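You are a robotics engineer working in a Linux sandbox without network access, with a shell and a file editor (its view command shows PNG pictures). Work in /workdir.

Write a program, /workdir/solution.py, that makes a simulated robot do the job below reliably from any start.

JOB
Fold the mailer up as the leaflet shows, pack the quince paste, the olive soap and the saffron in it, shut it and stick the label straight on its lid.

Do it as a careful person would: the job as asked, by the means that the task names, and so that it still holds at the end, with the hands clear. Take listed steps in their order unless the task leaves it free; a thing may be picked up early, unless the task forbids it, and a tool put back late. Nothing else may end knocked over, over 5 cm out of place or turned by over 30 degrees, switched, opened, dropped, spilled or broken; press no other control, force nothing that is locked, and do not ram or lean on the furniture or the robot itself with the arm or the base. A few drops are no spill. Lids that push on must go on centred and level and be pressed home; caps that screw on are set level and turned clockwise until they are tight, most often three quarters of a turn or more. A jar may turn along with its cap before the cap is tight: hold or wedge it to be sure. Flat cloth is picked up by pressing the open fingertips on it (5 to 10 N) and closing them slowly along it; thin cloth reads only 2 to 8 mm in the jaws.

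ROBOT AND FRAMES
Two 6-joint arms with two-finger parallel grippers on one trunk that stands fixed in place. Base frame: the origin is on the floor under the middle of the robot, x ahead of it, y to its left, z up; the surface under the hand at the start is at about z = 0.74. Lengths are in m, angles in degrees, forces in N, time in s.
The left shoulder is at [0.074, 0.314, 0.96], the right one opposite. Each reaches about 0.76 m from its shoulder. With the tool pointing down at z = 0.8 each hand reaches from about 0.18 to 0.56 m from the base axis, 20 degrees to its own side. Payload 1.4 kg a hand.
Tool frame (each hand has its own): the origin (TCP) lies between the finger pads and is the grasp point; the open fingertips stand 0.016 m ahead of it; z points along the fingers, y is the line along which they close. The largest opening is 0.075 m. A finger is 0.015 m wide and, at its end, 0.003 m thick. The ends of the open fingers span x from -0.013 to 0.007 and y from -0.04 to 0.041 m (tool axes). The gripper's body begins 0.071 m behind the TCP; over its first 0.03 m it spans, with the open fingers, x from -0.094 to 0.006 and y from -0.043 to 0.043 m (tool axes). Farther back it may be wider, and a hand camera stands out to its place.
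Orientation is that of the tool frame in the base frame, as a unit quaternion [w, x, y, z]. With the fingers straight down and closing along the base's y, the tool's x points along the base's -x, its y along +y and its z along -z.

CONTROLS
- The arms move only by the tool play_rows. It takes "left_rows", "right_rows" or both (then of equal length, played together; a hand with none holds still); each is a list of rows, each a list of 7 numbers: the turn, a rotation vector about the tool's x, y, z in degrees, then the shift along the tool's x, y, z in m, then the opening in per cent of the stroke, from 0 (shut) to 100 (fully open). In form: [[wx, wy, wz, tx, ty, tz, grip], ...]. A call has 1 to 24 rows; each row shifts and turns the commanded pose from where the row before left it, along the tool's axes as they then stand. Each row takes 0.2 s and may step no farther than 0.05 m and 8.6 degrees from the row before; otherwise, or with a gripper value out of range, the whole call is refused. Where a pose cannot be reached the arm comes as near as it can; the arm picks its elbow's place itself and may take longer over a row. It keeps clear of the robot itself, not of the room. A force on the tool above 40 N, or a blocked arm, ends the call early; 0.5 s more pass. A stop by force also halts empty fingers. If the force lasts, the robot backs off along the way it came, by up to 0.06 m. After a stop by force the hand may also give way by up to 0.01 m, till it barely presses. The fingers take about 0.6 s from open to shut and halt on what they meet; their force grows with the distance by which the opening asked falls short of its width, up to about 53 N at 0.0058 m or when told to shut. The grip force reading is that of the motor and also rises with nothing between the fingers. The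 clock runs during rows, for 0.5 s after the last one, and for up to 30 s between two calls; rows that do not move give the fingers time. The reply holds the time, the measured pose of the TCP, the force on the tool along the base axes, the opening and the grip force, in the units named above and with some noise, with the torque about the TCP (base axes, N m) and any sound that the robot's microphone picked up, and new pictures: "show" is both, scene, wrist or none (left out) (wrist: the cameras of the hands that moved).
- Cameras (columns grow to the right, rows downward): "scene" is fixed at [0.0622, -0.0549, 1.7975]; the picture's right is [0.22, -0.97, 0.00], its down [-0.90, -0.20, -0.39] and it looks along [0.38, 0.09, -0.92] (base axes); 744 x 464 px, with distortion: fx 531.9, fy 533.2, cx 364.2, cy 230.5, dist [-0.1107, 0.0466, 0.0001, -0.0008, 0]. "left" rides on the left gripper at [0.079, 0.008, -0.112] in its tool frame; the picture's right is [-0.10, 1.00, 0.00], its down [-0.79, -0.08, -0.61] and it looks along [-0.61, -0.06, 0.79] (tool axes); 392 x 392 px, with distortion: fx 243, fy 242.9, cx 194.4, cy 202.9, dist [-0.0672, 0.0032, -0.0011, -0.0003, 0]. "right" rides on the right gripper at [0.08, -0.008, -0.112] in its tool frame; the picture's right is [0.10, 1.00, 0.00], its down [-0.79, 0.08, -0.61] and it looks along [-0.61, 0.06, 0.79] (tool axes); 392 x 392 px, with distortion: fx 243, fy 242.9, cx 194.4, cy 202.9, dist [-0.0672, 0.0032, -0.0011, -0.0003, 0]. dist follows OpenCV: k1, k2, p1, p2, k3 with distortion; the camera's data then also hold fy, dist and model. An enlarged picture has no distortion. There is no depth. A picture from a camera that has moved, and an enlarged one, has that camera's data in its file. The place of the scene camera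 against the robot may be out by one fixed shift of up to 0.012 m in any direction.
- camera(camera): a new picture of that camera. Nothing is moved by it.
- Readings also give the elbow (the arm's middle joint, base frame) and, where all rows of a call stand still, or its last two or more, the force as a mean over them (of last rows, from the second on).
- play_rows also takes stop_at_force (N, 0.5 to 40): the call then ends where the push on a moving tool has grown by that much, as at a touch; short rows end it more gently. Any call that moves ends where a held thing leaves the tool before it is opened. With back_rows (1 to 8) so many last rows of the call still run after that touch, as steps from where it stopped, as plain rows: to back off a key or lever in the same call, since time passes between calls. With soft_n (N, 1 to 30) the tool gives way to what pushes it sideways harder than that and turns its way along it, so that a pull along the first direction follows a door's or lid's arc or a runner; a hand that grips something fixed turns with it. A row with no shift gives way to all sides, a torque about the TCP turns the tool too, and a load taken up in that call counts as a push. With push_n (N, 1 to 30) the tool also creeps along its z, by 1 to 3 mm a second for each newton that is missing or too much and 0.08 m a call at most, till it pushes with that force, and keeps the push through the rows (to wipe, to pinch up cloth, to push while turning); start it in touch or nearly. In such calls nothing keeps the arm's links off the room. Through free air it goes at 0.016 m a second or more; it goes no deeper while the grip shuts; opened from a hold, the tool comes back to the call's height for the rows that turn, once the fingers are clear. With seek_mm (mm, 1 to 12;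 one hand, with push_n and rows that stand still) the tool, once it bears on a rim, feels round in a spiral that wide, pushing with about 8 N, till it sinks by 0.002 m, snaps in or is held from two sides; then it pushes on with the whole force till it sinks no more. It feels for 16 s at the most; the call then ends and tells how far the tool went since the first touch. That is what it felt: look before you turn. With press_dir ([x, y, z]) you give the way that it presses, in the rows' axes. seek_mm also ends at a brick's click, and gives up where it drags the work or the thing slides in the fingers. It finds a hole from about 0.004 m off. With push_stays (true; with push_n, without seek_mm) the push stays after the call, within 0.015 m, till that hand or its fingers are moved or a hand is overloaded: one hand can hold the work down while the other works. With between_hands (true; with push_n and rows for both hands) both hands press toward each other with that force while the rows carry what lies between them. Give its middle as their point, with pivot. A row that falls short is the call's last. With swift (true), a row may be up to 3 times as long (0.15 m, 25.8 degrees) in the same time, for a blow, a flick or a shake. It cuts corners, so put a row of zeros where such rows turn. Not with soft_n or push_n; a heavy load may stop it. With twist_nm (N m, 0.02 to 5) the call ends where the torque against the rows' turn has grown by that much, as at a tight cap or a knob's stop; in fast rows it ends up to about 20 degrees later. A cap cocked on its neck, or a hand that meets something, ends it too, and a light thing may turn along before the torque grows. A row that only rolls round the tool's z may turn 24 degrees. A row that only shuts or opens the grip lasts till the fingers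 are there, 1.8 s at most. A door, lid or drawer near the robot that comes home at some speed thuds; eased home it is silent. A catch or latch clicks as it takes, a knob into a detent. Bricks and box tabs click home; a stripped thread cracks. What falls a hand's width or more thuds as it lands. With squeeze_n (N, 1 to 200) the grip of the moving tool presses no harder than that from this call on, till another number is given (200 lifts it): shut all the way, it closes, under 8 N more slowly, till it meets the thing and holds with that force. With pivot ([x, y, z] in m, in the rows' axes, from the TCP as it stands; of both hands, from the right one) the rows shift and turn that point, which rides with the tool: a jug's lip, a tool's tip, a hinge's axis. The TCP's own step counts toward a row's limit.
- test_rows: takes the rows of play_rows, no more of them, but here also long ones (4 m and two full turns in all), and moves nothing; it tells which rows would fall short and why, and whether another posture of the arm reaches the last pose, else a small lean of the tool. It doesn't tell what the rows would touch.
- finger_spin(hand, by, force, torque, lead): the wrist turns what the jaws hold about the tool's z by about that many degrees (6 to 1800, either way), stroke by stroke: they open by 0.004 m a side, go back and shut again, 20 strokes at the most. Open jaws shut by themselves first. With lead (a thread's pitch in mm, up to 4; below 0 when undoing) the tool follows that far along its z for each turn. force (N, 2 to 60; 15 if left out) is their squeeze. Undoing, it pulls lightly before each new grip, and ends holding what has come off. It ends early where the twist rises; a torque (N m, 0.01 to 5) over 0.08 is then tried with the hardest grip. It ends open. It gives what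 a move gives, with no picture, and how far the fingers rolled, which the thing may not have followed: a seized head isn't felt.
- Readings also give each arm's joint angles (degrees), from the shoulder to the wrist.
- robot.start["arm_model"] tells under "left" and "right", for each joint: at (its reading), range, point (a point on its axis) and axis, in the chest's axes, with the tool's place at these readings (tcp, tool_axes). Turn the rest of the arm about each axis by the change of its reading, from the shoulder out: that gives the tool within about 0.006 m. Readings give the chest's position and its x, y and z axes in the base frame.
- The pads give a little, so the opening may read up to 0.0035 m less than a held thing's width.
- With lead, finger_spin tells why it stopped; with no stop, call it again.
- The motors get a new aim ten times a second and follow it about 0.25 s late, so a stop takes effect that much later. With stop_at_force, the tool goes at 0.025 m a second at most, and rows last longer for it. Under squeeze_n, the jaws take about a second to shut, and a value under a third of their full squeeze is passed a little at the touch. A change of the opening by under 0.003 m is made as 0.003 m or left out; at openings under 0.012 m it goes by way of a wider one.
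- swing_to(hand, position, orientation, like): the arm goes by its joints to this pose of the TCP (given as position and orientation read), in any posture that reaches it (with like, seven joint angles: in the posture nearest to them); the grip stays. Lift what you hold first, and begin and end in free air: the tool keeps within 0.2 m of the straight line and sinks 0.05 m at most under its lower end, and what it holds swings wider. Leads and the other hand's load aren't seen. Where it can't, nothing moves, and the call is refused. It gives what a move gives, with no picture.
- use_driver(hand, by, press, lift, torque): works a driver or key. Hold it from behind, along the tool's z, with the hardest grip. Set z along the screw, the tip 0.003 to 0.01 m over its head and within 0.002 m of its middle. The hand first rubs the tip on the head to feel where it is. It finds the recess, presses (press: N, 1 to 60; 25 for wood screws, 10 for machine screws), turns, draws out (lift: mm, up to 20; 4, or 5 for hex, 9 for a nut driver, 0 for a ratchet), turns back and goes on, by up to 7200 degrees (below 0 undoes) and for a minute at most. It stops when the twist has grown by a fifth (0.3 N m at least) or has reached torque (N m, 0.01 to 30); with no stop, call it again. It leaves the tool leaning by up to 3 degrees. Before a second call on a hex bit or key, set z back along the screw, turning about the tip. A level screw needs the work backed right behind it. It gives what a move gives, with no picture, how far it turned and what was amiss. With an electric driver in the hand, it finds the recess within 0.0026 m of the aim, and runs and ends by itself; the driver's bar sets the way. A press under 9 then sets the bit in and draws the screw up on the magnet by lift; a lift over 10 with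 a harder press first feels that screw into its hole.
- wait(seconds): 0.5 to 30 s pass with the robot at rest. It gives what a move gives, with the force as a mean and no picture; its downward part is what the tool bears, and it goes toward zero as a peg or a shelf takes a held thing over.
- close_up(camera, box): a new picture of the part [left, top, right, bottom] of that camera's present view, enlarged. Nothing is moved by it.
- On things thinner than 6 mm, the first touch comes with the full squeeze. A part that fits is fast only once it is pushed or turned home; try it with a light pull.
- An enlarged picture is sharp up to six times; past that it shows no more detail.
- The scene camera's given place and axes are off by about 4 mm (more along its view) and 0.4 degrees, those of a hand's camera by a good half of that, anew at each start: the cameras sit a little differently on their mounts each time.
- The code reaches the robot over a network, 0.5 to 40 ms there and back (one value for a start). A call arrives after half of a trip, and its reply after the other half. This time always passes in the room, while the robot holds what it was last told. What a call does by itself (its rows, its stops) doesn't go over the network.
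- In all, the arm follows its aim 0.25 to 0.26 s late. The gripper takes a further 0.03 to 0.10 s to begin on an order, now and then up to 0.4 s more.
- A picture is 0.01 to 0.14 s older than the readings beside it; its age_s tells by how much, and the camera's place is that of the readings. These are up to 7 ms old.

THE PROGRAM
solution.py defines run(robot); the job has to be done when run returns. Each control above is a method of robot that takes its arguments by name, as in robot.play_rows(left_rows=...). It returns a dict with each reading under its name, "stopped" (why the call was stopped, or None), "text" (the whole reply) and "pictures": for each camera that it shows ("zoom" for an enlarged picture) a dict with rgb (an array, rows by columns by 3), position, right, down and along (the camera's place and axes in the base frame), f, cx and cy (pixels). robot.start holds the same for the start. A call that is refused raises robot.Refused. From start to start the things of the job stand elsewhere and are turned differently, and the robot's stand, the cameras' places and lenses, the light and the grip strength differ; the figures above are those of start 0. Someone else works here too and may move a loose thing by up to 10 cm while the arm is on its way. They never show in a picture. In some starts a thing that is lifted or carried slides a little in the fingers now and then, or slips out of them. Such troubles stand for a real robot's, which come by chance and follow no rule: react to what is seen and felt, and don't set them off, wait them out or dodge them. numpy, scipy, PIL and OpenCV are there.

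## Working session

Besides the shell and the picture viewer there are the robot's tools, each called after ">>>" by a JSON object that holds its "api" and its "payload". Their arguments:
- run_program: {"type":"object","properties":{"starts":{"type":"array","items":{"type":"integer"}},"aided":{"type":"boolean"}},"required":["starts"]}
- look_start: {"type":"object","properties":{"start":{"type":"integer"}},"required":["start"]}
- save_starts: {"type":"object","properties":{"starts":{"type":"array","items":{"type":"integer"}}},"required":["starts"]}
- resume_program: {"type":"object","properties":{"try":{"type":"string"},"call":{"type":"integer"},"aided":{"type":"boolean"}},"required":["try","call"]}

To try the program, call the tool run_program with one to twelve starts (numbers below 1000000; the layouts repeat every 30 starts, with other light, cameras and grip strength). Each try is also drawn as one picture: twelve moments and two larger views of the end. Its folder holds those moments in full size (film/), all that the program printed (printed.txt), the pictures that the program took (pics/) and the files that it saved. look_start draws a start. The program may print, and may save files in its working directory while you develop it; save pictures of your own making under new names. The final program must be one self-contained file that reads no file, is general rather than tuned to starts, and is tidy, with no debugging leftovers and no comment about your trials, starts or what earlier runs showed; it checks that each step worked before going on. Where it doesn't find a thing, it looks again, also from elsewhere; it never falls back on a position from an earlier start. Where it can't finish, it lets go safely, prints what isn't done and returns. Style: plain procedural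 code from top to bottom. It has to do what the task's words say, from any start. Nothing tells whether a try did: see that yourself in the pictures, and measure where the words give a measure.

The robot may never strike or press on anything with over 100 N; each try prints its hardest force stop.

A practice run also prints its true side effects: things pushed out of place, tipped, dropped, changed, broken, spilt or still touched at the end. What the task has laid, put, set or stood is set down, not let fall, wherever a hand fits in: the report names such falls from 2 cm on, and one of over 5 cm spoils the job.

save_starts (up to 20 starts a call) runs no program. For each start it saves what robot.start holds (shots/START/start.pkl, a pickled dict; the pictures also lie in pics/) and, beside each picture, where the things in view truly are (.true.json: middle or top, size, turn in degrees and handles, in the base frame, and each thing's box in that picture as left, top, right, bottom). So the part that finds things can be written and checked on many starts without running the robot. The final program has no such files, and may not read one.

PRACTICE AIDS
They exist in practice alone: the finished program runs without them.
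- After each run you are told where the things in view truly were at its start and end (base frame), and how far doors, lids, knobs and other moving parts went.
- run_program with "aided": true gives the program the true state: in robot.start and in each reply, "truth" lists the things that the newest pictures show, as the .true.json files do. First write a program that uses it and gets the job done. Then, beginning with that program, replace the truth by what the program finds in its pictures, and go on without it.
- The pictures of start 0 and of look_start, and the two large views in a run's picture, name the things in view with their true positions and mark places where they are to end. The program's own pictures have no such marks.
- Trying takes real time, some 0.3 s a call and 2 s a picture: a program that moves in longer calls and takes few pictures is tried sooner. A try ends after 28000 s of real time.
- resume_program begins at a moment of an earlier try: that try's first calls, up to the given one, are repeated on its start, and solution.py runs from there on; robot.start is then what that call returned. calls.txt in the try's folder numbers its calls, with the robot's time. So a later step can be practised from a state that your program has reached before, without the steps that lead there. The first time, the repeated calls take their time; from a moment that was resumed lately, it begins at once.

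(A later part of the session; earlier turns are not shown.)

```bash
cd /workdir && cat dev/ops.py
```

```text
from motion import *
I4=np.eye(4)
SIGN={'left':-1,'right':1}
OTHER={'left':'right','right':'left'}
def subtree(name):
    return [name]+[k for c,p in PANELS.items() if p[0]==name for k in subtree(c)]
def expect(name=None,**goal):
    """dry runs: which panels move in the next call"""
    S['ang'].update(S.get('goal',{})); S['goal']=goal; S['moving']=subtree(name) if name else ()
def on(panel,ang,pt): return apply(panel_frames(I4,{**S['ang'],**ang})[panel],pt)
def normal(panel,ang): return panel_frames(I4,{**S['ang'],**ang})[panel][:3,2]
def look_at(p=(0,0,0.03),size=0.3):
    if not S.get('dry'): zoom(apply(S['M'],p),size); sync()
def home(hand): return frame(tool_axes([0.15,SIGN[hand]*0.3,-1],[-1,0,0]),[0.32,-SIGN[hand]*0.30+0.06,0.93])
def lying(x, y, yaw): return frame(rot(UP, yaw), [x, y, TABLE + CARD / 2])
def yaw_of(T): return np.degrees(np.arctan2(T[1, 0], T[0, 0]))
def raised(T,z): return frame(np.eye(3),z*UP)@T

def lowest(R): return np.array([0.006 if R[2,0]<0 else -0.008,-0.003*np.sign(R[2,1]),0])
def drag(goal,force=8):
    M0=S['M']; turn=(yaw_of(goal)-yaw_of(M0)+180)%360-180
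    places=[M0]+between(M0,goal,8); way={}; down={}
    for h in HANDS:
        spot=M0[:3,:3].T@rot(UP,-turn/2+12)@[0,-0.095*SIGN[h],0.0015]
        pts=np.array([apply(M,spot) for M in places]); out=pts[:,:2]-[0.06,-0.3*SIGN[h]]
        lean=max(0.1,3*(np.linalg.norm(out,axis=1).max()-0.44))
        R=tool_axes(lean*np.r_[unit(out.mean(0)),0]+[0,0.1*SIGN[h],-1],[-1,0,0])
        T=[frame(R,p-R@lowest(R)) for p in pts]; down[h]=T[0]
        way[h]=[(b,M0[:3,:3].T@(0.55*force*unit(b[:3,3]-a[:3,3]+1e-9))-force*UP) for a,b in zip(T,T[1:])]
    fly(**{h:raised(down[h],0.04) for h in HANDS},grip={h:0 for h in HANDS})
    go(**{h:[down[h],(down[h],[0,0,-force])] for h in HANDS}); report('drag down',*HANDS)
    go(**way,step=0.012,hold=2); report('dragged',*HANDS)
    go(**{h:[aimed(h),raised(aimed(h),0.04)] for h in HANDS},step=0.02); S['M']=goal

def press(hand,p,P,side,force=20,via=(0,-0.02,0.06)):
    T=at([*p,0.0015],P,side); R=tool_axes(P,side)
    low=[0.006 if R[2,0]<0 else -0.008,-0.003*np.sign(R[2,1])]
    T=finger(T,x=low[0],y=low[1])
    fly(**{hand:shifted(T,via)},grip={hand:0})
    go(**{hand:[shifted(T,[0,0,0.01]),T,(shifted(T,[0,0,-0.001]),[0,0,-force])]},step=0.015); report('press',hand)
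def unpress(hand,via=(0,-0.02,0.07)):
    T=aimed(hand)
    go(**{hand:[T,shifted(T,[0,0,0.012]),shifted(T,via)]},step=0.025)

def touch(T,force):
    return [raised(T,0.005),raised(T,0.001),raised(T,-0.002),(raised(T,-0.002),-UP),(raised(T,-0.002),-force*UP)]
def fingertip(hand): return apply(np.linalg.inv(S['M'])@pose(hand),S['contact'][hand])
def lift(hand,angles,edge,side,lean=14,inward=14,load=4,gap=0.03,slant=0.0):
    first,last=list(angles)[0],list(angles)[-1]; other=OTHER[hand]
    _,point,axis,_=PANELS[first]
    a=np.array([*axis,0.]); u=np.cross(UP,a); E=np.array([*edge,0.]); p=E-u*(u@(E-[*point,0]))
    R=tool_axes(-u*np.tan(np.radians(lean))-UP+slant*np.abs(a),side); near=np.sign(R[:,1]@u)*(gap/2); low=lowest(R)[0] if slant else -0.001
    T=lambda q: finger(S['M']@frame(R,q),x=low,y=near)
    S['contact'][hand]=np.array([low,near,0])
    H,F=aimed(other),S['M'][:3,:3].T@S['push'][other]
    fly(**{hand:T(E+0.008*u+0.04*UP)},grip={hand:gap/0.00075})
    for attempt in range(3):
        go(**{hand:touch(T(E+0.008*u),3)})
        B=T(E-0.0015*UP); go(**{hand:[(B,-3*UP-2*u),(B,-5*UP-inward/2*u),(B,-5*UP-inward*u)]+[(B,f*UP-inward*u) for f in (-5,-3.5,-2,-1,0)],other:[(H,F),(H,F),(H,F+0.2*inward*u),(H,F+0.4*inward*u)]},step=0.004); report(first+' edge',hand)
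        def arc(k):
            q=on(last,{n:k*v for n,v in angles.items()},E); r=unit(q-p)
            return T(q-0.0015*UP),load*np.interp(k,[0,0.1,0.5],[0,0.5,1])*np.cross(a,r)-inward*(1 if attempt==0 else np.interp(k,[0.3,1],[0.8,0.4]))*r
        expect(first,**angles)
        go(**{hand:[arc(b) for b in np.linspace(0,1,21)[1:]]},hold=4); report(first+' up',hand)
        W=arc(1)[0]; held=S.get('dry') or u@(fingertip(hand)-on(last,angles,E))>-0.012
        expect(first,**{n:v*0.35 for n,v in angles.items()})
        go(**{hand:[W,shifted(W,0.012*u+0.004*UP),T(E+0.012*u+0.04*UP)],other:[(H,F)]},step=0.02); expect()
        if held: break
    S['contact'][hand]=np.zeros(3)
    return held

def back_wall(top=150):
    X=0.02; a=np.array([1.,0,0]); C=np.array([X,0.054,0])
    def polar(rho,phi,F,inward=0,steep=0.55):
        r=rot(a,phi)@[0,1,0]; t=np.cross(a,r)
        return at(C+rho*r,[0.4,-0.75,-steep],[-1,0,0]),F*t-inward*r
    press('right',(-0.02,0.025),[0.4,0.55,-0.75],[-1,0,0],18)
    fly(left=shifted(polar(0.245,1.2,0)[0],[0,0,0.04]),grip={'left':0})
    go(left=[polar(0.24,1.5,0)[0],polar(0.22,1.6,0)[0]],step=0.008); report('under tuck','left')
    for keys,ang in ((((0.218,4,0.5,0.5),(0.216,12,1.2,1,0.4),(0.21,25,1.3,1,0.25),(0.2,42,1.3,1,0.15)),dict(back=26,lid=16,tuck=35)),
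                     (((0.16,42,1.6,0.5,0.15),(0.12,40,2,0.5,0.15)),dict(back=28,lid=20,tuck=25)),
                     (((0.08,36,2.5,1,0.17),(0.054,31,3,1,0.22)),dict(back=34,lid=16,tuck=25)),
                     (((0.054,45,4,1,0.22),(0.054,60,4.5,1,0.3)),dict(back=65,lid=5,tuck=25)),
                     (((0.054,80,4.5,1,0.4),(0.054,95,4.5,1,0.5)),dict(back=100,lid=5))):
        expect('back',**ang); go(left=[polar(*k) for k in keys],step=0.01); report('back','left','right')
    expect('back',back=62); go(left=[polar(0.054,78,2,0,0.42),polar(0.054,50,0,0,0.33)],step=0.012); expect(); report('back','left','right')
    unpress('right',(0,-0.03,0.02)); press('right',(-0.04,-0.03),[0.45,0.7,-0.63],[-1,0,0],14,(0,-0.005,0.02))
    expect('back',back=135); go(left=[polar(0.054,80,2.5,1,0.4),polar(0.054,100,4.5,1,0.55)]+[polar(0.055,b,4.5,1,0.8) for b in (115,125,132)],step=0.008); report('back','left','right')
    expect('back',back=149); H=aimed('right')
    go(left=[polar(0.057,138,8,1,0.8),polar(0.057,147,16,-2,0.9)],right=(H,[0,0,-6]),step=0.004,hold=3); report('back','left','right')
    for F in (20,24,28):
        go(left=polar(0.057,150,F,-3,0.9),hold=5); report('more','left','right')
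        if not S.get('dry') and fingertip('left')[2]<0.027: break
    look_at(); call('wait',seconds=4); report('held','left')
    expect('back',back=87); go(left=[polar(0.055,b,f,0,0.7) for b,f in ((140,4),(125,2),(110,1),(95,0),(80,0),(70,0))],step=0.012); expect()
    go(left=back_off(aimed('left'),0.08),step=0.03)

def roll(hand,name,along,length,side,lean=0.0,angle=55,squeeze=12,inward=1,down=22,tilt=0.05,turn=4):
    _,point,axis,_=PANELS[name]
    a=np.array([*axis,0.]); u=np.cross(UP,a); e=np.abs(a); p=np.array([*point,0.])+along*e
    P=lean*e-UP-tilt*u
    R=tool_axes(P,side); low=lowest(R)[0] if lean else -0.001
    T=lambda gap,z: finger(at(p+u*(gap/2-0.0005)+z*UP,P,side),x=low)
    wide=min(length+0.011,0.075); inner=-np.sign(R[:,1]@u)
    fly(**{hand:T(wide-0.007,0.03)},grip={hand:wide/0.00075})
    S['contact'][hand]=np.array([low,0,0])
    go(**{hand:touch(T(wide-0.007,0.002),12)}); report(name+' down',hand)
    B=T(length,0)
    S['contact'][hand]=np.array([low,inner*length/4,0])
    r=go(**{hand:[(B,-14*UP)]},grip={hand:0},squeeze_n=8,hold=2); g0=r[hand+'_opening']
    r=go(**{hand:[(B,-down*UP-inward*u)]},squeeze_n=squeeze,hold=2); g1=r[hand+'_opening']
    S['contact'][hand]=np.array([low,inner*(length/2+0.002),0])
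    expect(name,**{name:angle})
    load=lambda b: np.interp(b,[20,45],[1,0.55])*(-down*UP-inward*u)
    go(**{hand:[(about(B,p-0.002*u,a,b),load(b)) for b in (0,3,6,9,12,14)]})
    r=go(**{hand:[(about(B,p-0.002*u,a,b),load(b)) for b in (14,14,17,20,23,26,30,*np.linspace(35,angle,4))]},squeeze_n=18,hold=3); report(name+' rolled',hand); print('  gap',g0,g1,r[hand+'_opening'],r[hand+'_grasp_force'])
    held=r[hand+'_opening']>length-0.009
    if not S.get('dry'): look_at(p,0.2); report('held')
    expect(name,**{name:20})
    go(**{hand:[about(T(length+0.008,0.003),p,a,angle)]},grip={hand:100},squeeze_n=200,hold=1); S['contact'][hand]=np.zeros(3)
    fly(**{hand:about(T(length+0.008,0.05),p,a,angle/2)}); expect()
    return held

def pinch(hand,x=0.055,lean=0.6,wall=86,height=0.036):
    """Takes hold of the front wall."""
    s=SIGN[hand]; side=[s,0,0]
    def grasp(b):
        F=panel_frames(I4,{'front':b})['front']
        return F@frame(tool_axes([-s*lean,1,0],side),[s*x,-0.054-height,0])
    G=S['M']@grasp(S['ang']['front'])
    fly(**{hand:shifted(G,[0,-0.007,0.06])},grip={hand:45})
    go(**{hand:G},step=0.015); r=go(**{hand:G},grip={hand:0},squeeze_n=200,hold=1); print('  gap',r[hand+'_opening'])
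    S['held']=(hand,grasp(S['ang']['front']),grasp(wall)); S['ang']['front']=wall
def move(goal,rise=0.01,down=8):
    hand,loose,firm=S['held']; M=S['M']
    way=[raised(P@loose,rise) for P in [M]+between(M,goal,8)]
    S['carrying']=True
    go(**{hand:[aimed(hand)]+way+[goal@loose,(goal@firm,-down*UP)]},step=0.015,turn=6,hold=1); S['M']=goal; S['carrying']=False; report('moved',hand)
def let_go():
    hand,loose,firm=S['held']
    go(**{hand:S['M']@firm}); go(**{hand:aimed(hand)},grip={hand:25},hold=1); go(**{hand:back_off(aimed(hand),0.06)},step=0.025)

def front_wall(top=148):
    spot=(0.05,-0.108); side=[-1,0,0]; b0=S['ang']['front']; steep,flat=(0.1,0.57,-0.82),(0.1,0.75,-0.66)
    way=sweep('front',spot,[(b0,0,steep),(b0+20,3.5,steep),(70,4.5,steep)],side,6); T=way[0][0]
    fly(right=shifted(T,[0,-0.015,0.05]),grip={'right':0})
    go(right=[shifted(T,[0,-0.014,0]),T],step=0.012); report('under front','right')
    expect('front',front=70); go(right=way); report('front','left','right')
    expect('front',front=133); go(right=sweep('front',spot,[(70,4.5,steep),(133,4.5,flat)],side)); report('front','left','right')
    expect('front',front=top); H=aimed('left')
    go(right=sweep('front',spot,[(133,4.5,flat),(140,9,flat),(top,18,flat)],side,4),left=(H,[0,0,-10]),hold=3); report('front','left','right')
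    look_at(); call('wait',seconds=3); report('held','right')
    expect('front',front=87); go(right=sweep('front',spot,[(top,14,flat),(138,4,flat),(100,0,flat),(65,0,flat)],side,15),step=0.012); expect()
    go(right=back_off(aimed('right'),0.07),step=0.03)

FINGERS=np.array([(x,y,-d) for d in np.arange(0,0.07,0.002) for x in np.linspace(0.006,-0.008-0.67*d,5) for y in np.array([-1,1])*np.interp(d,[0,0.03,0.07],[0.003,0.007,0.022])])
def against(name,ang,spot,R):
    """Tip pose whose shut fingers just touch the panel's outer face at spot, and the face's inward normal."""
    F=panel_frames(I4,{**S['ang'],**ang})[name]
    pts=FINGERS@(F[:3,:3].T@R).T+[*spot,0]; poly=np.float32(PANELS[name][3])
    depth=max(p[2] for p in pts if cv2.pointPolygonTest(poly,(p[0],p[1]),False)>=0)+CARD/2
    return S['M']@frame(R,apply(F,[*spot,-depth])),F[:3,2]
def sweep(name,spot,keys,side,step=8):
    """keys: (angle, force, pointing)"""
    rows=np.array([[a,f,*p] for a,f,p in keys],float); way=[]
    for a,b in zip(rows,rows[1:]):
        for k in np.linspace(a,b,int(abs(b[0]-a[0])/step)+2)[bool(way):]:
            T,n=against(name,{name:k[0]},spot,tool_axes(k[2:],side)); way.append((T,k[1]*n))
    return way
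def standby(hand): return at([SIGN[hand]*0.24,-0.07,0.15],[-SIGN[hand]*0.4,0.15,-1],[0,-1,0])
def hold_base(hand,force=12,y=0.0):
    s=SIGN[hand]; press(hand,(s*0.045,y),[-s*0.55,0.2,-0.8],[0,-1,0],force)

def leaning(s,lx,ly,az):
    """Tool axes in the mailer's frame: the hand leans outward by lx and to the back by ly; az is the camera's bearing."""
    m=np.array([s,1,1])
    return tool_axes(-m*[np.tan(np.radians(lx)),np.tan(np.radians(ly)),1],m*(rot(UP,az)@[1,0,0]))
def swing(s,name,spot,keys,step=8):
    """keys: (angle, force, lx, ly, az)"""
    rows=np.array(keys,float); way=[]
    for a,b in zip(rows,rows[1:]):
        for k in np.linspace(a,b,int(abs(b[0]-a[0])/step)+2)[bool(way):]:
            T,n=against(name,{name:k[0]},(s*spot[0],spot[1]),leaning(s,*k[2:])); way.append((T,k[1]*n))
    return way
def ear(hand,wall,top=155):
    s=SIGN[hand]; name=wall[0]+'ear'+hand[0].upper(); first=S['ang'].get(name,0)-18
    if wall=='back':
        spot=(0.131,0.072); P=(33,-40,265)
        keys=[(first,0,44,0,285),(first+18,0,44,0,285),(20,2,44,-10,285),(45,2.3,42,-28,270),(75,2.3,38,-40,255),(top,2.3,*P)]
    else:
        P=(34,-7,330); spot=(0.127,-0.087); keys=[(first,0,*P),(first+18,0,*P),(20,2,*P),(90,2.3,*P),(top-5,2.3,*P)]
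    way=swing(s,name,spot,keys); T=way[0][0]
    fly(**{hand:shifted(back_off(T,0.04),[s*0.02,0,0.03])},grip={hand:0}); go(**{hand:T},step=0.02)
    n=len(way)//3
    for part,a in ((way[:n],30),(way[n:2*n],85),(way[2*n:],top)):
        expect(name,**{name:a}); go(**{hand:part},step=0.01); report(name,*HANDS)
    call('wait',seconds=2); look_at(); report('held',hand)
    expect(name,**{name:88}); go(**{hand:swing(s,name,spot,[keys[-1],(110,0.5,*P),(65,0,*P)],15)},step=0.015); expect()
    go(**{hand:back_off(aimed(hand),0.06)},step=0.03)

def upright(hand):
    """Draws the lid forward by its wing, which stands the back wall up."""
    s=SIGN[hand]; name='wing'+hand[0].upper(); R=leaning(s,55,-15,290)
    way=[against(name,{'back':b,'lid':0},(s*0.127,0.178),R)[0] for b in (58,70,80,90,100)]
    fly(**{hand:shifted(way[0],[s*0.035,0,0.02])},grip={hand:0}); expect('back',back=92); go(**{hand:way},step=0.015,hold=1); report('upright',hand)
    expect('back',back=86); go(**{hand:[way[2],shifted(way[2],[s*0.035,0,0.02])]},step=0.012); expect(); report('left it',hand)
def follow():
    """Takes the mailer's place from the hand that holds it."""
    if S.get('dry'): return
    hand,loose,firm=S['held']; T=pose(hand); R=T[:3,:3]@firm[:3,:3].T; yaw=np.degrees(np.arctan2(R[1,0],R[0,0]))
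    S['M']=lying(*(T[:3,3]-rot(UP,yaw)@firm[:3,3])[:2],yaw)
    m,_=true_state()
    if m: print('  follow err',(np.linalg.inv(S['gauge']@lying(*m['centre'][:2],m['yaw']))@S['M'])[:2,3]*1000,round(yaw-m['yaw'],1))
def side_wall(hand):
    s=SIGN[hand]; n=hand[0].upper(); holder,loose,firm=S['held']; M=S['M']; names=('outer'+n,'top'+n,'inner'+n)
    def tip(x,z,lean,F=(0,0),gap=0.0,Y=-0.008):
        R=leaning(s,lean,np.interp(lean,[15,45],[-26,-15]),np.interp(lean,[40,48],[270,290])); inner=-np.sign(R[0,1])*s
        return finger(S['M']@frame(R,[s*x,Y,z]),y=inner*gap/2),np.array([s*F[0],0,F[1]]),gap
    def polar(cx,cz,rho,phi,lean,F,gap=0.0,back=0.0):
        c,d=np.cos(np.radians(phi)),np.sin(np.radians(phi))
        return tip(cx+rho*c,cz+rho*d,lean,(-F*d-back,F*c),gap)
    def rolled(phi,lean,back=4):
        rho=0.047; gap=(0.097-0.088-rho*np.cos(np.radians(phi)))/np.cos(np.radians(lean))
        return polar(0.088,0.067,rho,phi,lean,3,gap,back)
    fly(**{hand:tip(0.24,0.046,48,Y=-0.022)[0]},grip={hand:0})
    tilt=lambda b: (about(M@firm,[-s*0.093,0,0],[0,-s,0],b),-6*UP)
    go(**{holder:[tilt(b) for b in (0,5,10,16)]},step=0.015,hold=1); report('lifted',*HANDS)
    go(**{hand:tip(0.198,0.042,48,Y=-0.015)},step=0.015)
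    expect(names[0],**dict(zip(names,(25,8,8)))); X=np.array([s,0,0])
    go(**{hand:[tip(0.194,0.046,48,(0,0.5)),tip(0.192,0.05,48,(0,1)),tip(0.19,0.053,48,(-0.5,1.2)),tip(0.187,0.055,48,(-0.5,1.2))],holder:[tilt(11),tilt(7),tilt(3),(M@firm,X-10*UP)]},step=0.003); report('under',*HANDS)
    follow(); H=S['M']@firm
    expect(names[0],**dict(zip(names,(85,10,10))))
    go(**{hand:[polar(0.093,0,0.108,p,l,1.6) for p,l in ((38,48),(50,48),(65,48),(80,46),(92,44))],holder:(H,1.5*X-10*UP)},step=0.01); report('side',*HANDS)
    expect(names[0],**dict(zip(names,(90,30,17))))
    go(**{hand:[polar(0.09,0.067,0.045,p,44,2.5,g) for p,g in ((105,0.02),(110,0.04),(120,0.058))]+[rolled(135,44,2)],holder:(H,4*X-12*UP)},step=0.006); report('opened',*HANDS)
    for keys,ang in ((((148,40),(160,35)),(90,55,17)),(((172,30),(185,24)),(90,80,17)),(((198,19),(210,14)),(90,90,30)),(((222,9),(235,5,3)),(90,90,55))):
        expect(names[0],**dict(zip(names,ang))); go(**{hand:[rolled(*k) for k in keys]},step=0.005); report('rolling',*HANDS)
    look_at(); checkpoint(); latch(hand)
def latch(hand):
    s=SIGN[hand]; n=hand[0].upper(); holder,loose,firm=S['held']; names=('outer'+n,'top'+n,'inner'+n); H=aimed(holder)
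    def shut(x,z,F,gap): return S['M']@frame(leaning(s,0,-26,270),[s*x,-0.008,z]),-F*UP,gap
    expect(names[0],**dict(zip(names,(90,80,100)))); S['clicks']=0
    go(**{hand:[shut(0.079,0.016,1,0.032)],holder:(H,-12*UP)},step=0.004,hold=1); report('low',*HANDS)
    r=go(**{hand:[shut(0.0895,0.017,-1,0.0)]},step=0.0025,hold=3,squeeze_n=200); report('squeezed',hand); print('  gap',r[hand+'_opening'])
    for attempt in range(3):
        if S['clicks'] or (S.get('dry') and attempt): break
        go(**{hand:[shut(0.0895,0.017,0,0.014),shut(0.0895,0.017,0,0.0141),shut(0.0895,0.034,0,0.014)]},hold=1)
        go(**{hand:[shut(0.0895,0.034,0,0.0)]*4+[shut(0.0895,0.034,4,0.0),shut(0.0895,0.018,5,0.0)]},step=0.003,hold=1,squeeze_n=4); report('down',hand)
        go(**{hand:shut(0.0895,0.017,0,0.0)},squeeze_n=200,hold=3); report('squeezed',hand)
    go(**{hand:[shut(0.0895,0.017,0,0.024)]*3+[shut(0.0895,0.09,0,0.024)]},step=0.025); expect(); report('out',hand)
def wing(hand,lean=72,high=0.162,deep=0.05,down=16,lid=-10):
    s=SIGN[hand]; name='wing'+hand[0].upper(); holder=OTHER[hand]; H=aimed(holder)
    F=panel_frames(I4,{'back':91,'lid':lid})['lid']
    def axes(phi):
        b=np.radians(np.interp(phi,[60,125],[50,lean])); return tool_axes([-s*np.sin(b),-np.cos(b),0],[s,0,0])
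    def tip(phi,gap,force=0.0):
        c,d=np.cos(np.radians(phi)),np.sin(np.radians(phi)); w=np.interp(phi,[20,50],[0.046,0.042])
        n=w*d+np.interp(phi,[0,20,50,90,140],[-0.005,0.004,0.002,0.001,0.004])
        return S['M']@F@frame(axes(phi),[s*(0.0865+w*c+0.0015*d),np.interp(phi,[40,80],[0.166,high]),n-gap/2]),F[:3,:3]@[-s*force*d,0,force*c],gap
    T=tip(-25,0.02)[0]
    fly(**{hand:shifted(back_off(T,0.03),[s*0.01,0,0.02])},grip={hand:27}); go(**{hand:T,holder:(H,-down*UP)},step=0.02)
    expect(name,**{name:45}); go(**{hand:[tip(-5,0.02),tip(10,0.03,2),tip(25,0.045,3),tip(45,0.06,2.5)]},step=0.006); report(name,hand)
    expect(name,**{name:85}); go(**{hand:[tip(p,0.07,1.9) for p in (58,72,85)]},step=0.008); report(name,hand)
    expect(name,**{name:135}); go(**{hand:[tip(p,0.07,1.9) for p in (100,115,130)]},step=0.008); report(name,hand)
    flat=S['M']@F@frame(axes(180),[s*deep,high+0.002,0.005])
    expect(name,**{name:178}); r=go(**{hand:[tip(140,0.056,1.5),(flat,[-s,0,0],0.0)]},step=0.003,hold=3,squeeze_n=200); report(name,hand); print('  gap',r[hand+'_opening'])
    call('wait',seconds=3); look_at((s*0.07,0.06,0.12),0.15); report('held',hand)
    expect(name,**{name:100}); go(**{hand:[tip(140,0.056)]+[tip(p,0.07) for p in (120,100,80)]},step=0.008); expect()
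    go(**{hand:shifted(back_off(aimed(hand),0.04),[s*0.02,0,0.02]),holder:(H,-8*UP)},step=0.03)
def walls():
    if S.get('dry'): S['ang'].update(front=24,tuck=25)
    back_wall(); unpress('right'); fly(left=at([-0.1,0.2,0.27],[0.5,-0.2,-.8],[-1,0,0]),right=home('right')); look_at(size=0.4); report('rest'); checkpoint()
    if S.get('dry'): S['ang'].update(back=79,lid=0,tuck=21)
    fly(left=at([-0.1,-0.01,0.24],[0.5,0,-.8],[-1,0,0]))
    press('left',(-0.035,0.018),[0.4,0.08,-0.85],[-1,0,0],22)
    front_wall(); unpress('left',(0,-0.02,0.1)); fly(right=home('right')); look_at(); report('rest')
    if S.get('dry'): S['ang'].update(front=82)
    pinch('left',0.045,0.35); move(lying(0.42,0.15,-98)); let_go(); look_at(); report('rest'); pinch('left'); move(S['M'],0); checkpoint()
def hold_side(hand,force=8,lean=40,Y=-0.022):
    s=SIGN[hand]; G=frame(leaning(s,0,-lean,270),[s*0.0897,Y,0.048]); T=S['M']@G
    fly(**{hand:raised(T,0.05)},grip={hand:40}); go(**{hand:T},step=0.015); r=go(**{hand:T},grip={hand:0},squeeze_n=200,hold=1); print('  gap',r[hand+'_opening'])
    go(**{hand:(T,-force*UP)}); S['held']=(hand,G,G); report('holding',hand)
def free_side():
    hand,G,_=S['held']; T=aimed(hand)
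    go(**{hand:T}); go(**{hand:T},grip={hand:25},hold=1); go(**{hand:[shifted(T,[0,-0.015,0.035]),shifted(T,[SIGN[hand]*0.06,-0.015,0.04])]},step=0.025)
def tuck_pinch(lid,angle,lean=42,X=0.04,r=0.038):
    c,d=np.cos(np.radians(lean)),np.sin(np.radians(lean))
    return S['M']@panel_frames(I4,{'back':91,'lid':lid,'tuck':angle})['tuck']@frame(tool_axes([-d,-c,0],[1,0,0]),[X,0.2237+r,0])
def tuck(top=108,low=-21):
    T=tuck_pinch(-12,18)
    fly(right=back_off(T,0.07),grip={'right':70}); go(right=T,step=0.02); r=go(right=T,grip={'right':0},squeeze_n=200,hold=1); print('  gap',r['right_opening'])
    lid=lambda t: np.interp(t,[18,80],[-12,low])
    for a,b in ((18,60),(60,top)):
        expect('lid',lid=lid(b),tuck=b); go(right=[(tuck_pinch(lid(t),t),np.interp(t,[18,50],[0,1])*np.array([0,2,-6])) for t in np.linspace(a,b,7)[1:]],step=0.01,turn=6); look_at((0,0.03,0.15),0.2); report('tuck','right')
    expect()
HINGE=np.array([0.053,0.065])
def ridge_axes(lid): return leaning(-1,45,np.interp(lid,[-20,0,25,50,62,80,90],[10,7,-6,-22,-25,0,5]),0)
def straddle(lid,tuck,r,F,extra=0.0,X=-0.012):
    a,b=np.radians([lid,lid+tuck]); m,n=np.array([np.cos(a),np.sin(a)]),np.array([np.cos(b),np.sin(b)]); R=ridge_axes(lid)
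    p=HINGE+0.1047*np.array([-m[1],m[0]])+r*np.array([-n[1],n[0]])+0.0015*n; gap=min(((HINGE-p)@m+0.0015)/abs(R[1:,1]@m)+extra,0.075)
    return finger(S['M']@frame(R,[X,*p]),x=0.006,y=-np.sign(R[1,1])*gap/2),np.array([0,*F]),gap
def check(tag,hand='left'):
    look_at((0,0,0.1),0.22); report(tag,hand); print('  gap',S['reply'][hand+'_opening'],round(S['grip'][hand]*0.00075,4))
    if not S.get('dry') and np.linalg.norm(pose(hand)[:3,3]-aimed(hand)[:3,3])>0.025: raise ValueError('stall')
def take_over():
    T=straddle(-17,106,0.047,(0,0),0.016)
    fly(left=[S['M']@frame(leaning(-1,40,-12,0),[-0.1,-0.02,0.2]),shifted(T[0],[-0.03,0,0.025])],grip={'left':90}); go(left=[T,straddle(-17,110,0.047,(0.2,-4),0.008)],step=0.008); check('took over')
    H=aimed('right'); go(right=H); go(right=H,grip={'right':16},hold=1); go(right=[tuck_pinch(-21,105,X=0.05,r=0.07),tuck_pinch(-21,95,X=0.08,r=0.085)],step=0.015); fly(right=standby('right')); check('free'); checkpoint()
def shut_lid():
    for keys in (((-10,114,0.047,(0.5,-4.8),0.002),(0,114,0.047,(0.6,-4.6))),((12,114,0.047,(0.6,-4.5)),(25,114,0.047,(1,-4.5))),((38,114,0.047,(1.2,-4.2)),(50,114,0.047,(1.5,-4))),((56,114,0.046,(1.5,-4)),(63,114,0.044,(1.5,-4.2)))):
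        expect('lid',lid=keys[-1][0],tuck=keys[-1][1]); go(left=[straddle(*k) for k in keys],step=0.005,hold=1); check('lid')
    def press(lid,force,a=0.033,gap=0.044):
        b=np.radians(lid); m=np.array([np.cos(b),np.sin(b)]); R=ridge_axes(lid)
        return finger(S['M']@frame(R,[-0.012,*(HINGE+(0.1047-a)*np.array([-m[1],m[0]])+0.0015*m)]),x=0.006,y=np.sign(R[1,1])*gap/2),np.array([0,0,-force]),gap
    expect('lid',lid=72,tuck=100); go(left=press(72,4.5),step=0.004); check('in')
    expect('lid',lid=90,tuck=90,wingL=90,wingR=90)
    go(left=[press(80,4.5),press(90,5)],step=0.004); check('down'); go(left=press(90,10),hold=10); check('shut'); expect()
    go(left=[press(90,0),raised(press(90,0)[0],0.01)],step=0.003); check('easing'); go(left=shifted(press(90,0)[0],[0,-0.02,0.09]),step=0.006); check('off')
GOODS={'olive soap':(0.06,0.04,0.018),'quince paste':(0.075,0.048,0.018),'saffron':(0.052,0.036,0.017)}
def true_thing(name):
    t=next(t for t in S['truth'] if t['name']==name)
    return S['gauge']@frame(rot(UP,t['yaw']),[*t['centre'][:2],TABLE])
def carton_grip(turn,lean):
    """Tip pose in the frame of a carton's foot: the hand leans by lean and points along the bearing turn."""
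    u=rot(UP,turn)@[1,0,0]; d=np.sin(np.radians(lean))
    return frame(tool_axes(u*np.tan(np.radians(lean))-UP,-u),0.006*d*u+(0.004+0.006*d)*UP)
def pick(hand,C,G,width):
    T=C@G
    fly(**{hand:raised(T,0.05)},grip={hand:min(width+0.025,0.075)/0.00075}); go(**{hand:T},step=0.012,hold=1)
    r=go(**{hand:T},grip={hand:(width-0.004)/0.00075},squeeze_n=7,hold=2); print('  gap',r[hand+'_opening'],r[hand+'_grasp_force']); report('gripped',hand)
    r=go(**{hand:raised(T,0.11)},step=0.02,hold=3); print('  gap',r[hand+'_opening'],r[hand+'_ft_force'])
def stow(hand,G,turn,width,xs):
    spot=lambda x,z: S["M"]@frame(rot(UP,turn),[x,0.004 if hand=="left" else 0.0,0.0015+z])@G
    above=shifted(spot(xs[0],0.085),[0,-0.006,0]); before=shifted(above,[SIGN[hand]*0.03,-0.045,0.01])
    aside=shifted(before,[SIGN[hand]*0.17,0,0])
    fly(**{hand:aside}); report('aside',hand); go(**{hand:[before,above,spot(xs[0],0.02)]},step=0.02); report('in',hand)
    go(**{hand:[spot(xs[0],0.002),spot(xs[-1],0.002),spot(xs[-1],0.0)]},step=0.004,hold=1); report('down',hand)
    go(**{hand:aimed(hand)},grip={hand:(width+0.006)/0.00075},hold=1); S['load']={}; go(**{hand:[spot(xs[-1],0.075),before,aside]},step=0.025); report('out',hand)
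def pack():
    for name,hand,xs,across,lean in (('olive soap','left',(-0.032,),0,28),('quince paste','left',(0.026,0.002),0,28),('saffron','right',(0.052,0.045),90,15)):
        C=S['things'][name]; width=GOODS[name][0 if across else 1]
        turn=next(t for t in (across,across+180) if all(best_joints(hand,raised(C@carton_grip(t,lean),z))[1]<1e-3 for z in (0,0.11)))
        G=carton_grip(turn,lean); pick(hand,C,G,width); l,w,h=GOODS[name]; S['load']={hand:apply(np.linalg.inv(G),[(x*l/2,y*w/2,z*h) for x in (-1,1) for y in (-1,1) for z in (0,1)])}; stow(hand,G,90+across-turn,width,xs)
        look_at(); report(name)
        if not S.get('dry'): print([(t['name'],(np.linalg.inv(S['M'])@true_thing(t['name']))[:2,3]*1000,t['yaw'],t['tilt']) for t in S['truth'] if t['name'] in GOODS])
```

```bash
cd /workdir && cat dev/vision.py
```

```text
from motion import *
from scipy.optimize import least_squares

OUTLINE, OUTWARD = flat_outline()


def small_move(x):
    return frame(Rotation.from_rotvec(x[:3]).as_matrix(), x[3:6])


def lying(x, y, yaw):
    return frame(rot(UP, yaw), [x, y, TABLE + CARD / 2])


def yaw_of(T):
    return np.degrees(np.arctan2(T[1, 0], T[0, 0]))


def camera_frame(pic):
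    return frame(Rotation.from_matrix(np.column_stack([pic["right"], pic["down"], pic["along"]])).as_matrix(), pic["position"])


def placed(pic, C):
    return {**pic, "right": C[:3, 0], "down": C[:3, 1], "along": C[:3, 2], "position": C[:3, 3]}


def snapshot(camera, box=None):
    """A new picture, with its camera put where the calibration says it stood."""
    if box is None:
        pic = call("camera", camera=camera)["pictures"][camera]
    else:
        pic = call("close_up", camera=camera, box=[float(v) for v in box])["pictures"]["zoom"]
    shot = {k: np.array(v) if isinstance(v, (list, tuple)) else v for k, v in pic.items()}
    shot.update(camera=camera, given=camera_frame(shot), log=np.log(cv2.GaussianBlur(np.float32(shot["rgb"]), (0, 0), 0.7) + 4))
    if camera in HANDS:
        shot["read"] = read_joints(camera)
        shot["mount"] = np.linalg.inv(read_pose(S["reply"], camera) @ TIP) @ shot["given"]
        shot = placed(shot, pose(camera) @ shot["mount"] @ small_move(S["errors"][camera][9:]))
    else:
        shot = placed(shot, S["errors"]["scene"] @ shot["given"])
    S.setdefault("shots", []).append(({k: v for k, v in shot.items() if k != "log"}, S.get("truth"), {h: joints(h) for h in HANDS}, S["n"], S.get("M"), dict(S["grip"])))
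    return shot


def scene_of(points, margin=0.02):
    """An enlarged scene picture that just holds these points."""
    whole = S["scene"]
    px = project(whole, points)
    size = np.array(whole["rgb"].shape[1::-1], float)
    middle = (px.min(0) + px.max(0)) / 2
    half = size / 2 * np.clip(((np.ptp(px, axis=0) + 2 * margin * whole["f"]) / size).max(), 1 / 6, 1)
    middle = np.clip(middle, half, size - half)
    return snapshot("scene", np.r_[middle - half, middle + half])


def sample(image, px):
    px = np.asarray(px, np.float32)
    flat = px.reshape(-1, px.shape[-2], 2)
    out = cv2.remap(image, flat[..., 0], flat[..., 1], cv2.INTER_LINEAR, borderValue=(np.nan,) * 3)
    return out.reshape(px.shape[:-1] + image.shape[2:])


def from_above(pic, centre, half, z, cell):
    """Log colours of the plane z on a grid whose columns run along x and rows along y."""
    ticks = np.arange(-half, half + cell / 2, cell)
    x, y = np.meshgrid(centre[0] + ticks, centre[1] + ticks)
    grid = np.stack([x, y, 0 * x + z], -1)
    ahead = (grid - pic["position"]) @ pic["along"] > 0.02
    return np.where(ahead[..., None], sample(pic["log"], project(pic, grid)), np.nan), grid


def warmth(log):
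    return log[..., 0] - log[..., 2]


def blank_mask(yaw, half, cell):
    n = round(half / cell)
    mask = np.zeros((2 * n + 1, 2 * n + 1), np.uint8)
    for panel in PANELS.values():
        poly = np.array(panel[3]) @ rot(UP, yaw)[:2, :2].T / cell + n
        cv2.fillPoly(mask, [np.int32(np.round(poly * 16))], 1, shift=4)
    return mask


def match_blank(pic, centre, reach, yaws, cell=0.004):
    """The best place of the flat blank within reach of centre, its score, and the warmth of card and table."""
    log, grid = from_above(pic, centre, 0.32 + reach, TABLE + CARD, cell)
    warm = warmth(log)
    lit = np.isfinite(warm) & (np.nan_to_num(log[..., 0]) > np.nanpercentile(log[..., 0], 75) - 1.0)
    counts, edges = np.histogram(warm[lit], np.arange(-0.5, 2.5, 0.02))
    counts = cv2.GaussianBlur(np.float32(counts)[None], (0, 0), 2)[0]
    peaks = [edges[i] + 0.01 for i in range(1, len(counts) - 1) if counts[i] == counts[max(i - 5, 0):i + 6].max() > 0.04 * counts.max()]
    best = (-1.0, None, None)
    for card in peaks:
        like = np.where(lit, np.exp(-((warm - card) / 0.13) ** 2), 0)
        table = np.where(lit, np.clip((warm - card - 0.12) / 0.12, 0, 1), 0)
        if table.sum() < 0.1 * lit.sum():
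            continue
        for yaw in yaws:
            inside = blank_mask(yaw, 0.32, cell)
            ring = cv2.dilate(inside, np.ones((13, 13), np.uint8)) - inside
            score = cv2.matchTemplate(np.float32(like - table), np.float32(inside) - ring, cv2.TM_CCORR) / (inside.sum() + ring.sum())
            row, col = np.unravel_index(score.argmax(), score.shape)
            if score.max() > best[0]:
                n = inside.shape[0] // 2
                best = (score.max(), lying(*grid[row + n, col + n, :2], yaw), card)
    return best


def outline_edges(pic, M, card, span):
    """Where the blank's cut edge shows within span pixels of its place: points, pixel normals and pixels."""
    px = project(pic, apply(M, OUTLINE))
    along = project(pic, apply(M, OUTLINE + 0.001 * np.cross(UP, OUTWARD))) - px
    normal = along[:, ::-1] * [-1, 1] / (np.linalg.norm(along, axis=1)[:, None] + 1e-9)
    steps = np.arange(-span - 2, span + 2.01, 0.5)
    log = sample(pic["log"], px[:, None] + steps[None, :, None] * normal[:, None])
    warm, lit = warmth(log), log[..., 0] > np.percentile(pic["log"][..., 0], 75) - 1.0
    like = np.exp(-((warm - card) / 0.16) ** 2) * lit
    score = np.nan_to_num(np.clip(like[:, :-6] - like[:, 6:], 0, 1) * (warm[:, 6:] > warm[:, :-6]) * lit[:, 6:])
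    weight = score ** 4 * (np.abs(np.arange(score.shape[1]) - score.argmax(1)[:, None]) < 5)
    shift = weight @ steps[3:-3] / (weight.sum(1) + 1e-9)
    seen = (score.max(1) > 0.4) & ((apply(M, OUTLINE) - pic["position"]) @ pic["along"] > 0.05)
    return OUTLINE[seen], normal[seen], (px + shift[:, None] * normal)[seen]


def misfit(pic, M, edges):
    points, normal, px = edges
    return ((project(pic, apply(M, points)) - px) * normal).sum(1)


def fit_blank(pic, M, card, spans, tilt):
    """The blank's pose refined on its outline; tilt is how far the camera's attitude may be out (rad)."""
    x, prior = np.zeros(6), np.array([tilt, tilt, 0.2, 0.05, 0.05, 0.2 * tilt])
    for span in spans:
        edges = outline_edges(pic, M @ small_move(x), card, span)
        if len(edges[0]) < 40:
            return M, 0.0
        x = least_squares(lambda x: np.r_[misfit(pic, M @ small_move(x), edges), x / prior], x,
                          loss="cauchy", f_scale=max(span / 6, 0.6), x_scale=prior).x
    close = np.abs(misfit(pic, M @ small_move(x), edges)) < 1.2
    shown = sample(pic["log"], project(pic, apply(M @ small_move(x), OUTLINE))[None])[0, :, 0] > np.percentile(pic["log"][..., 0], 75) - 0.8
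    return (M @ small_move(x), close.sum() / max(shown.sum(), 80))


FINGERTIPS = np.array([(0.006, 0.0393, -0.0003), (0.006, -0.0393, -0.0003)])
ARM_PRIOR = np.r_[[3.0] * 6, [0.015] * 3, [0.004] * 3, 0.0015, 0.0015, 0.0025]


def fingertip_pixels(pictures, expected):
    """The open fingers' ends in a hand's pictures, where they alone stay dark."""
    grey = np.percentile([p["rgb"][..., 0] for p in pictures], 75, axis=0).astype(np.float32)
    found = []
    for u, v in expected:
        patch = cv2.resize(cv2.getRectSubPix(grey, (41, 41), (float(u), float(v) + 6)), None, fx=4, fy=4)
        dark, light = np.percentile(patch, [5, 70])
        _, parts = cv2.connectedComponents(np.uint8(patch < (dark + light) / 2))
        rows, cols = np.nonzero(parts == np.bincount(parts[-1], minlength=2)[1:].argmax() + 1)
        if light < 1.8 * dark or not len(rows) or rows.min() == 0:
            return None
        found.append((u + (cols[rows < rows.min() + 12].mean() - 81.5) / 4, v + 6 + (rows.min() - 81.5) / 4))
    return np.array(found)


def calibrate(hand, sightings):
    """Fits the arm's joint zeros, its base's shift and its camera's mount to the blank's sightings."""
    first = sightings[0][0]
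    tips = fingertip_pixels([s[0] for s in sightings], project(placed(first, first["mount"]), FINGERTIPS))
    flexed = [pic["read"] + FLEX * torques(hand, pic["read"], weight=1.0) for pic, _, _ in sightings]

    def residuals(x):
        out = [x / ARM_PRIOR]
        for q, (pic, seen, M) in zip(flexed, sightings):
            C = frame(np.eye(3), x[6:9]) @ chain(hand, q + x[:6])[0] @ TIP @ pic["mount"] @ small_move(x[9:])
            D = np.linalg.inv(M) @ C @ np.linalg.inv(camera_frame(pic)) @ seen
            out += [D[:3, 3] / 0.001, rotvec(D[:3, :3]) / 0.25]
        if tips is not None:
            out.append(np.ravel(project(placed(first, first["mount"] @ small_move(x[9:])), FINGERTIPS) - tips) / 0.7)
        return np.concatenate(out)
    fit = least_squares(residuals, S["errors"][hand], x_scale=ARM_PRIOR)
    S["aim"][hand] = S["aim"][hand] + fit.x[:6] - S["errors"][hand][:6]
    S["errors"][hand] = fit.x
    return np.abs(fit.fun[15:15 + 6 * len(sightings)]).reshape(-1, 6).max(1)


def parked(hand):
    s = 1 if hand == "left" else -1
    return frame(tool_axes([0.1, 0.15 * s, -1], [-1, -s, 0]), [0.22, 0.48 * s, 0.97])


def viewing(hand, target, lean, roll):
    """Tip pose from which the hand's camera sees the target; lean is outward and inward of the arm's line."""
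    s = 1 if hand == "left" else -1
    out = np.r_[target[:2] - [0.06, 0.3 * s], 0]
    far = max(0.0, 2.6 * (np.linalg.norm(out) - 0.42))
    R = tool_axes((lean[0] + far) * unit(out) - lean[1] * s * np.cross(UP, unit(out)) - UP, rot(UP, -s * roll) @ -out)
    return frame(R, target - R @ (np.array([0.08, 0, -0.128]) + 0.39 * np.array([-0.4, 0, 0.92])))


VIEWS = [((0.1, 0.0), 0), ((0.35, 0.4), 60), ((0.45, 0.0), -70), ((0.1, 0.5), 15), ((0.5, -0.1), 75), ((0.3, 0.3), -40)]


def sight(hand, views):
    sightings = S["sightings"][hand]
    for lean, roll in views:
        T = viewing(hand, apply(S["M"], [0, 0.03, 0]), lean, roll)
        if best_joints(hand, T)[1] > 1e-3: print('no view', hand, lean, roll); continue
        fly(**{hand: T}, grip={hand: 100}, hold=1)
        pic = snapshot(hand)
        score, M, card = match_blank(pic, S["M"][:2, 3], 0.06 if len(sightings) < 2 else 0.02, yaw_of(S["M"]) + np.arange(-9, 10, 3))
        seen, share = fit_blank(pic, M, card, (24, 16, 10, 6, 3, 3), 0.08) if M is not None else (None, 0)
        print(round(share, 2), end=' ')
        if share > 0.6:
            sightings.append(({k: v for k, v in pic.items() if k != "log"}, seen, S["M"]))
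            worst = calibrate(hand, sightings)
            if worst.max() > 5:
                print('dropped', worst)
                sightings.pop(worst.argmax())
                worst = calibrate(hand, sightings)
    e = S["errors"][hand]
    print(hand, worst, e[:6], e[6:9] * 1000, np.degrees(e[9:12]), e[12:] * 1000)
    fly(**{hand: parked(hand)})


def survey():
    S["scene"] = {k: np.array(v) if isinstance(v, (list, tuple)) else v for k, v in S["scene"].items()}
    fly(left=parked("left"), right=parked("right"), hold=1)
    pic = scene_of(np.array([(x, y, TABLE) for x in (0.15, 0.78) for y in (-0.3, 0.45)]), 0)
    score, M, card = match_blank(pic, (0.43, 0.08), 0.2, range(0, 360, 6))
    pic = scene_of(apply(M, OUTLINE))
    seen, share = fit_blank(pic, M, card, (16, 8, 4, 3), 0.01)
    S["M"] = lying(*seen[:2, 3], yaw_of(seen))
    S["errors"]["scene"] = S["M"] @ np.linalg.inv(seen)
    S["card"] = card
    S["sightings"] = {h: [] for h in HANDS}
    np.set_printoptions(precision=1, suppress=True, linewidth=200)
    print("M", round(score, 2), round(share, 2), S["M"][:3, 3] * 1000, round(yaw_of(S["M"]), 1), "seen z", round(seen[2, 3] * 1000, 1))
    m, _ = true_state()
    if m: S["gauge"] = S["M"] @ np.linalg.inv(lying(*m["centre"][:2], m["yaw"]))
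    for hand in HANDS:
        sight(hand, VIEWS[:3])


def refind():
    pic = scene_of(apply(S["M"], OUTLINE), 0.04)
    score, M, card = match_blank(pic, S["M"][:2, 3], 0.04, yaw_of(S["M"]) + np.arange(-12, 13, 3))
    seen, share = fit_blank(pic, M, card, (16, 8, 4, 3), 0.002)
    S["M"] = lying(*seen[:2, 3], yaw_of(seen))
    m, _ = true_state()
    print("refound", round(share, 2), S["M"][:2, 3] * 1000, round(yaw_of(S["M"]), 1), m and (S["gauge"] @ lying(*m["centre"][:2], m["yaw"]))[:2, 3] * 1000, m and m["yaw"])
```

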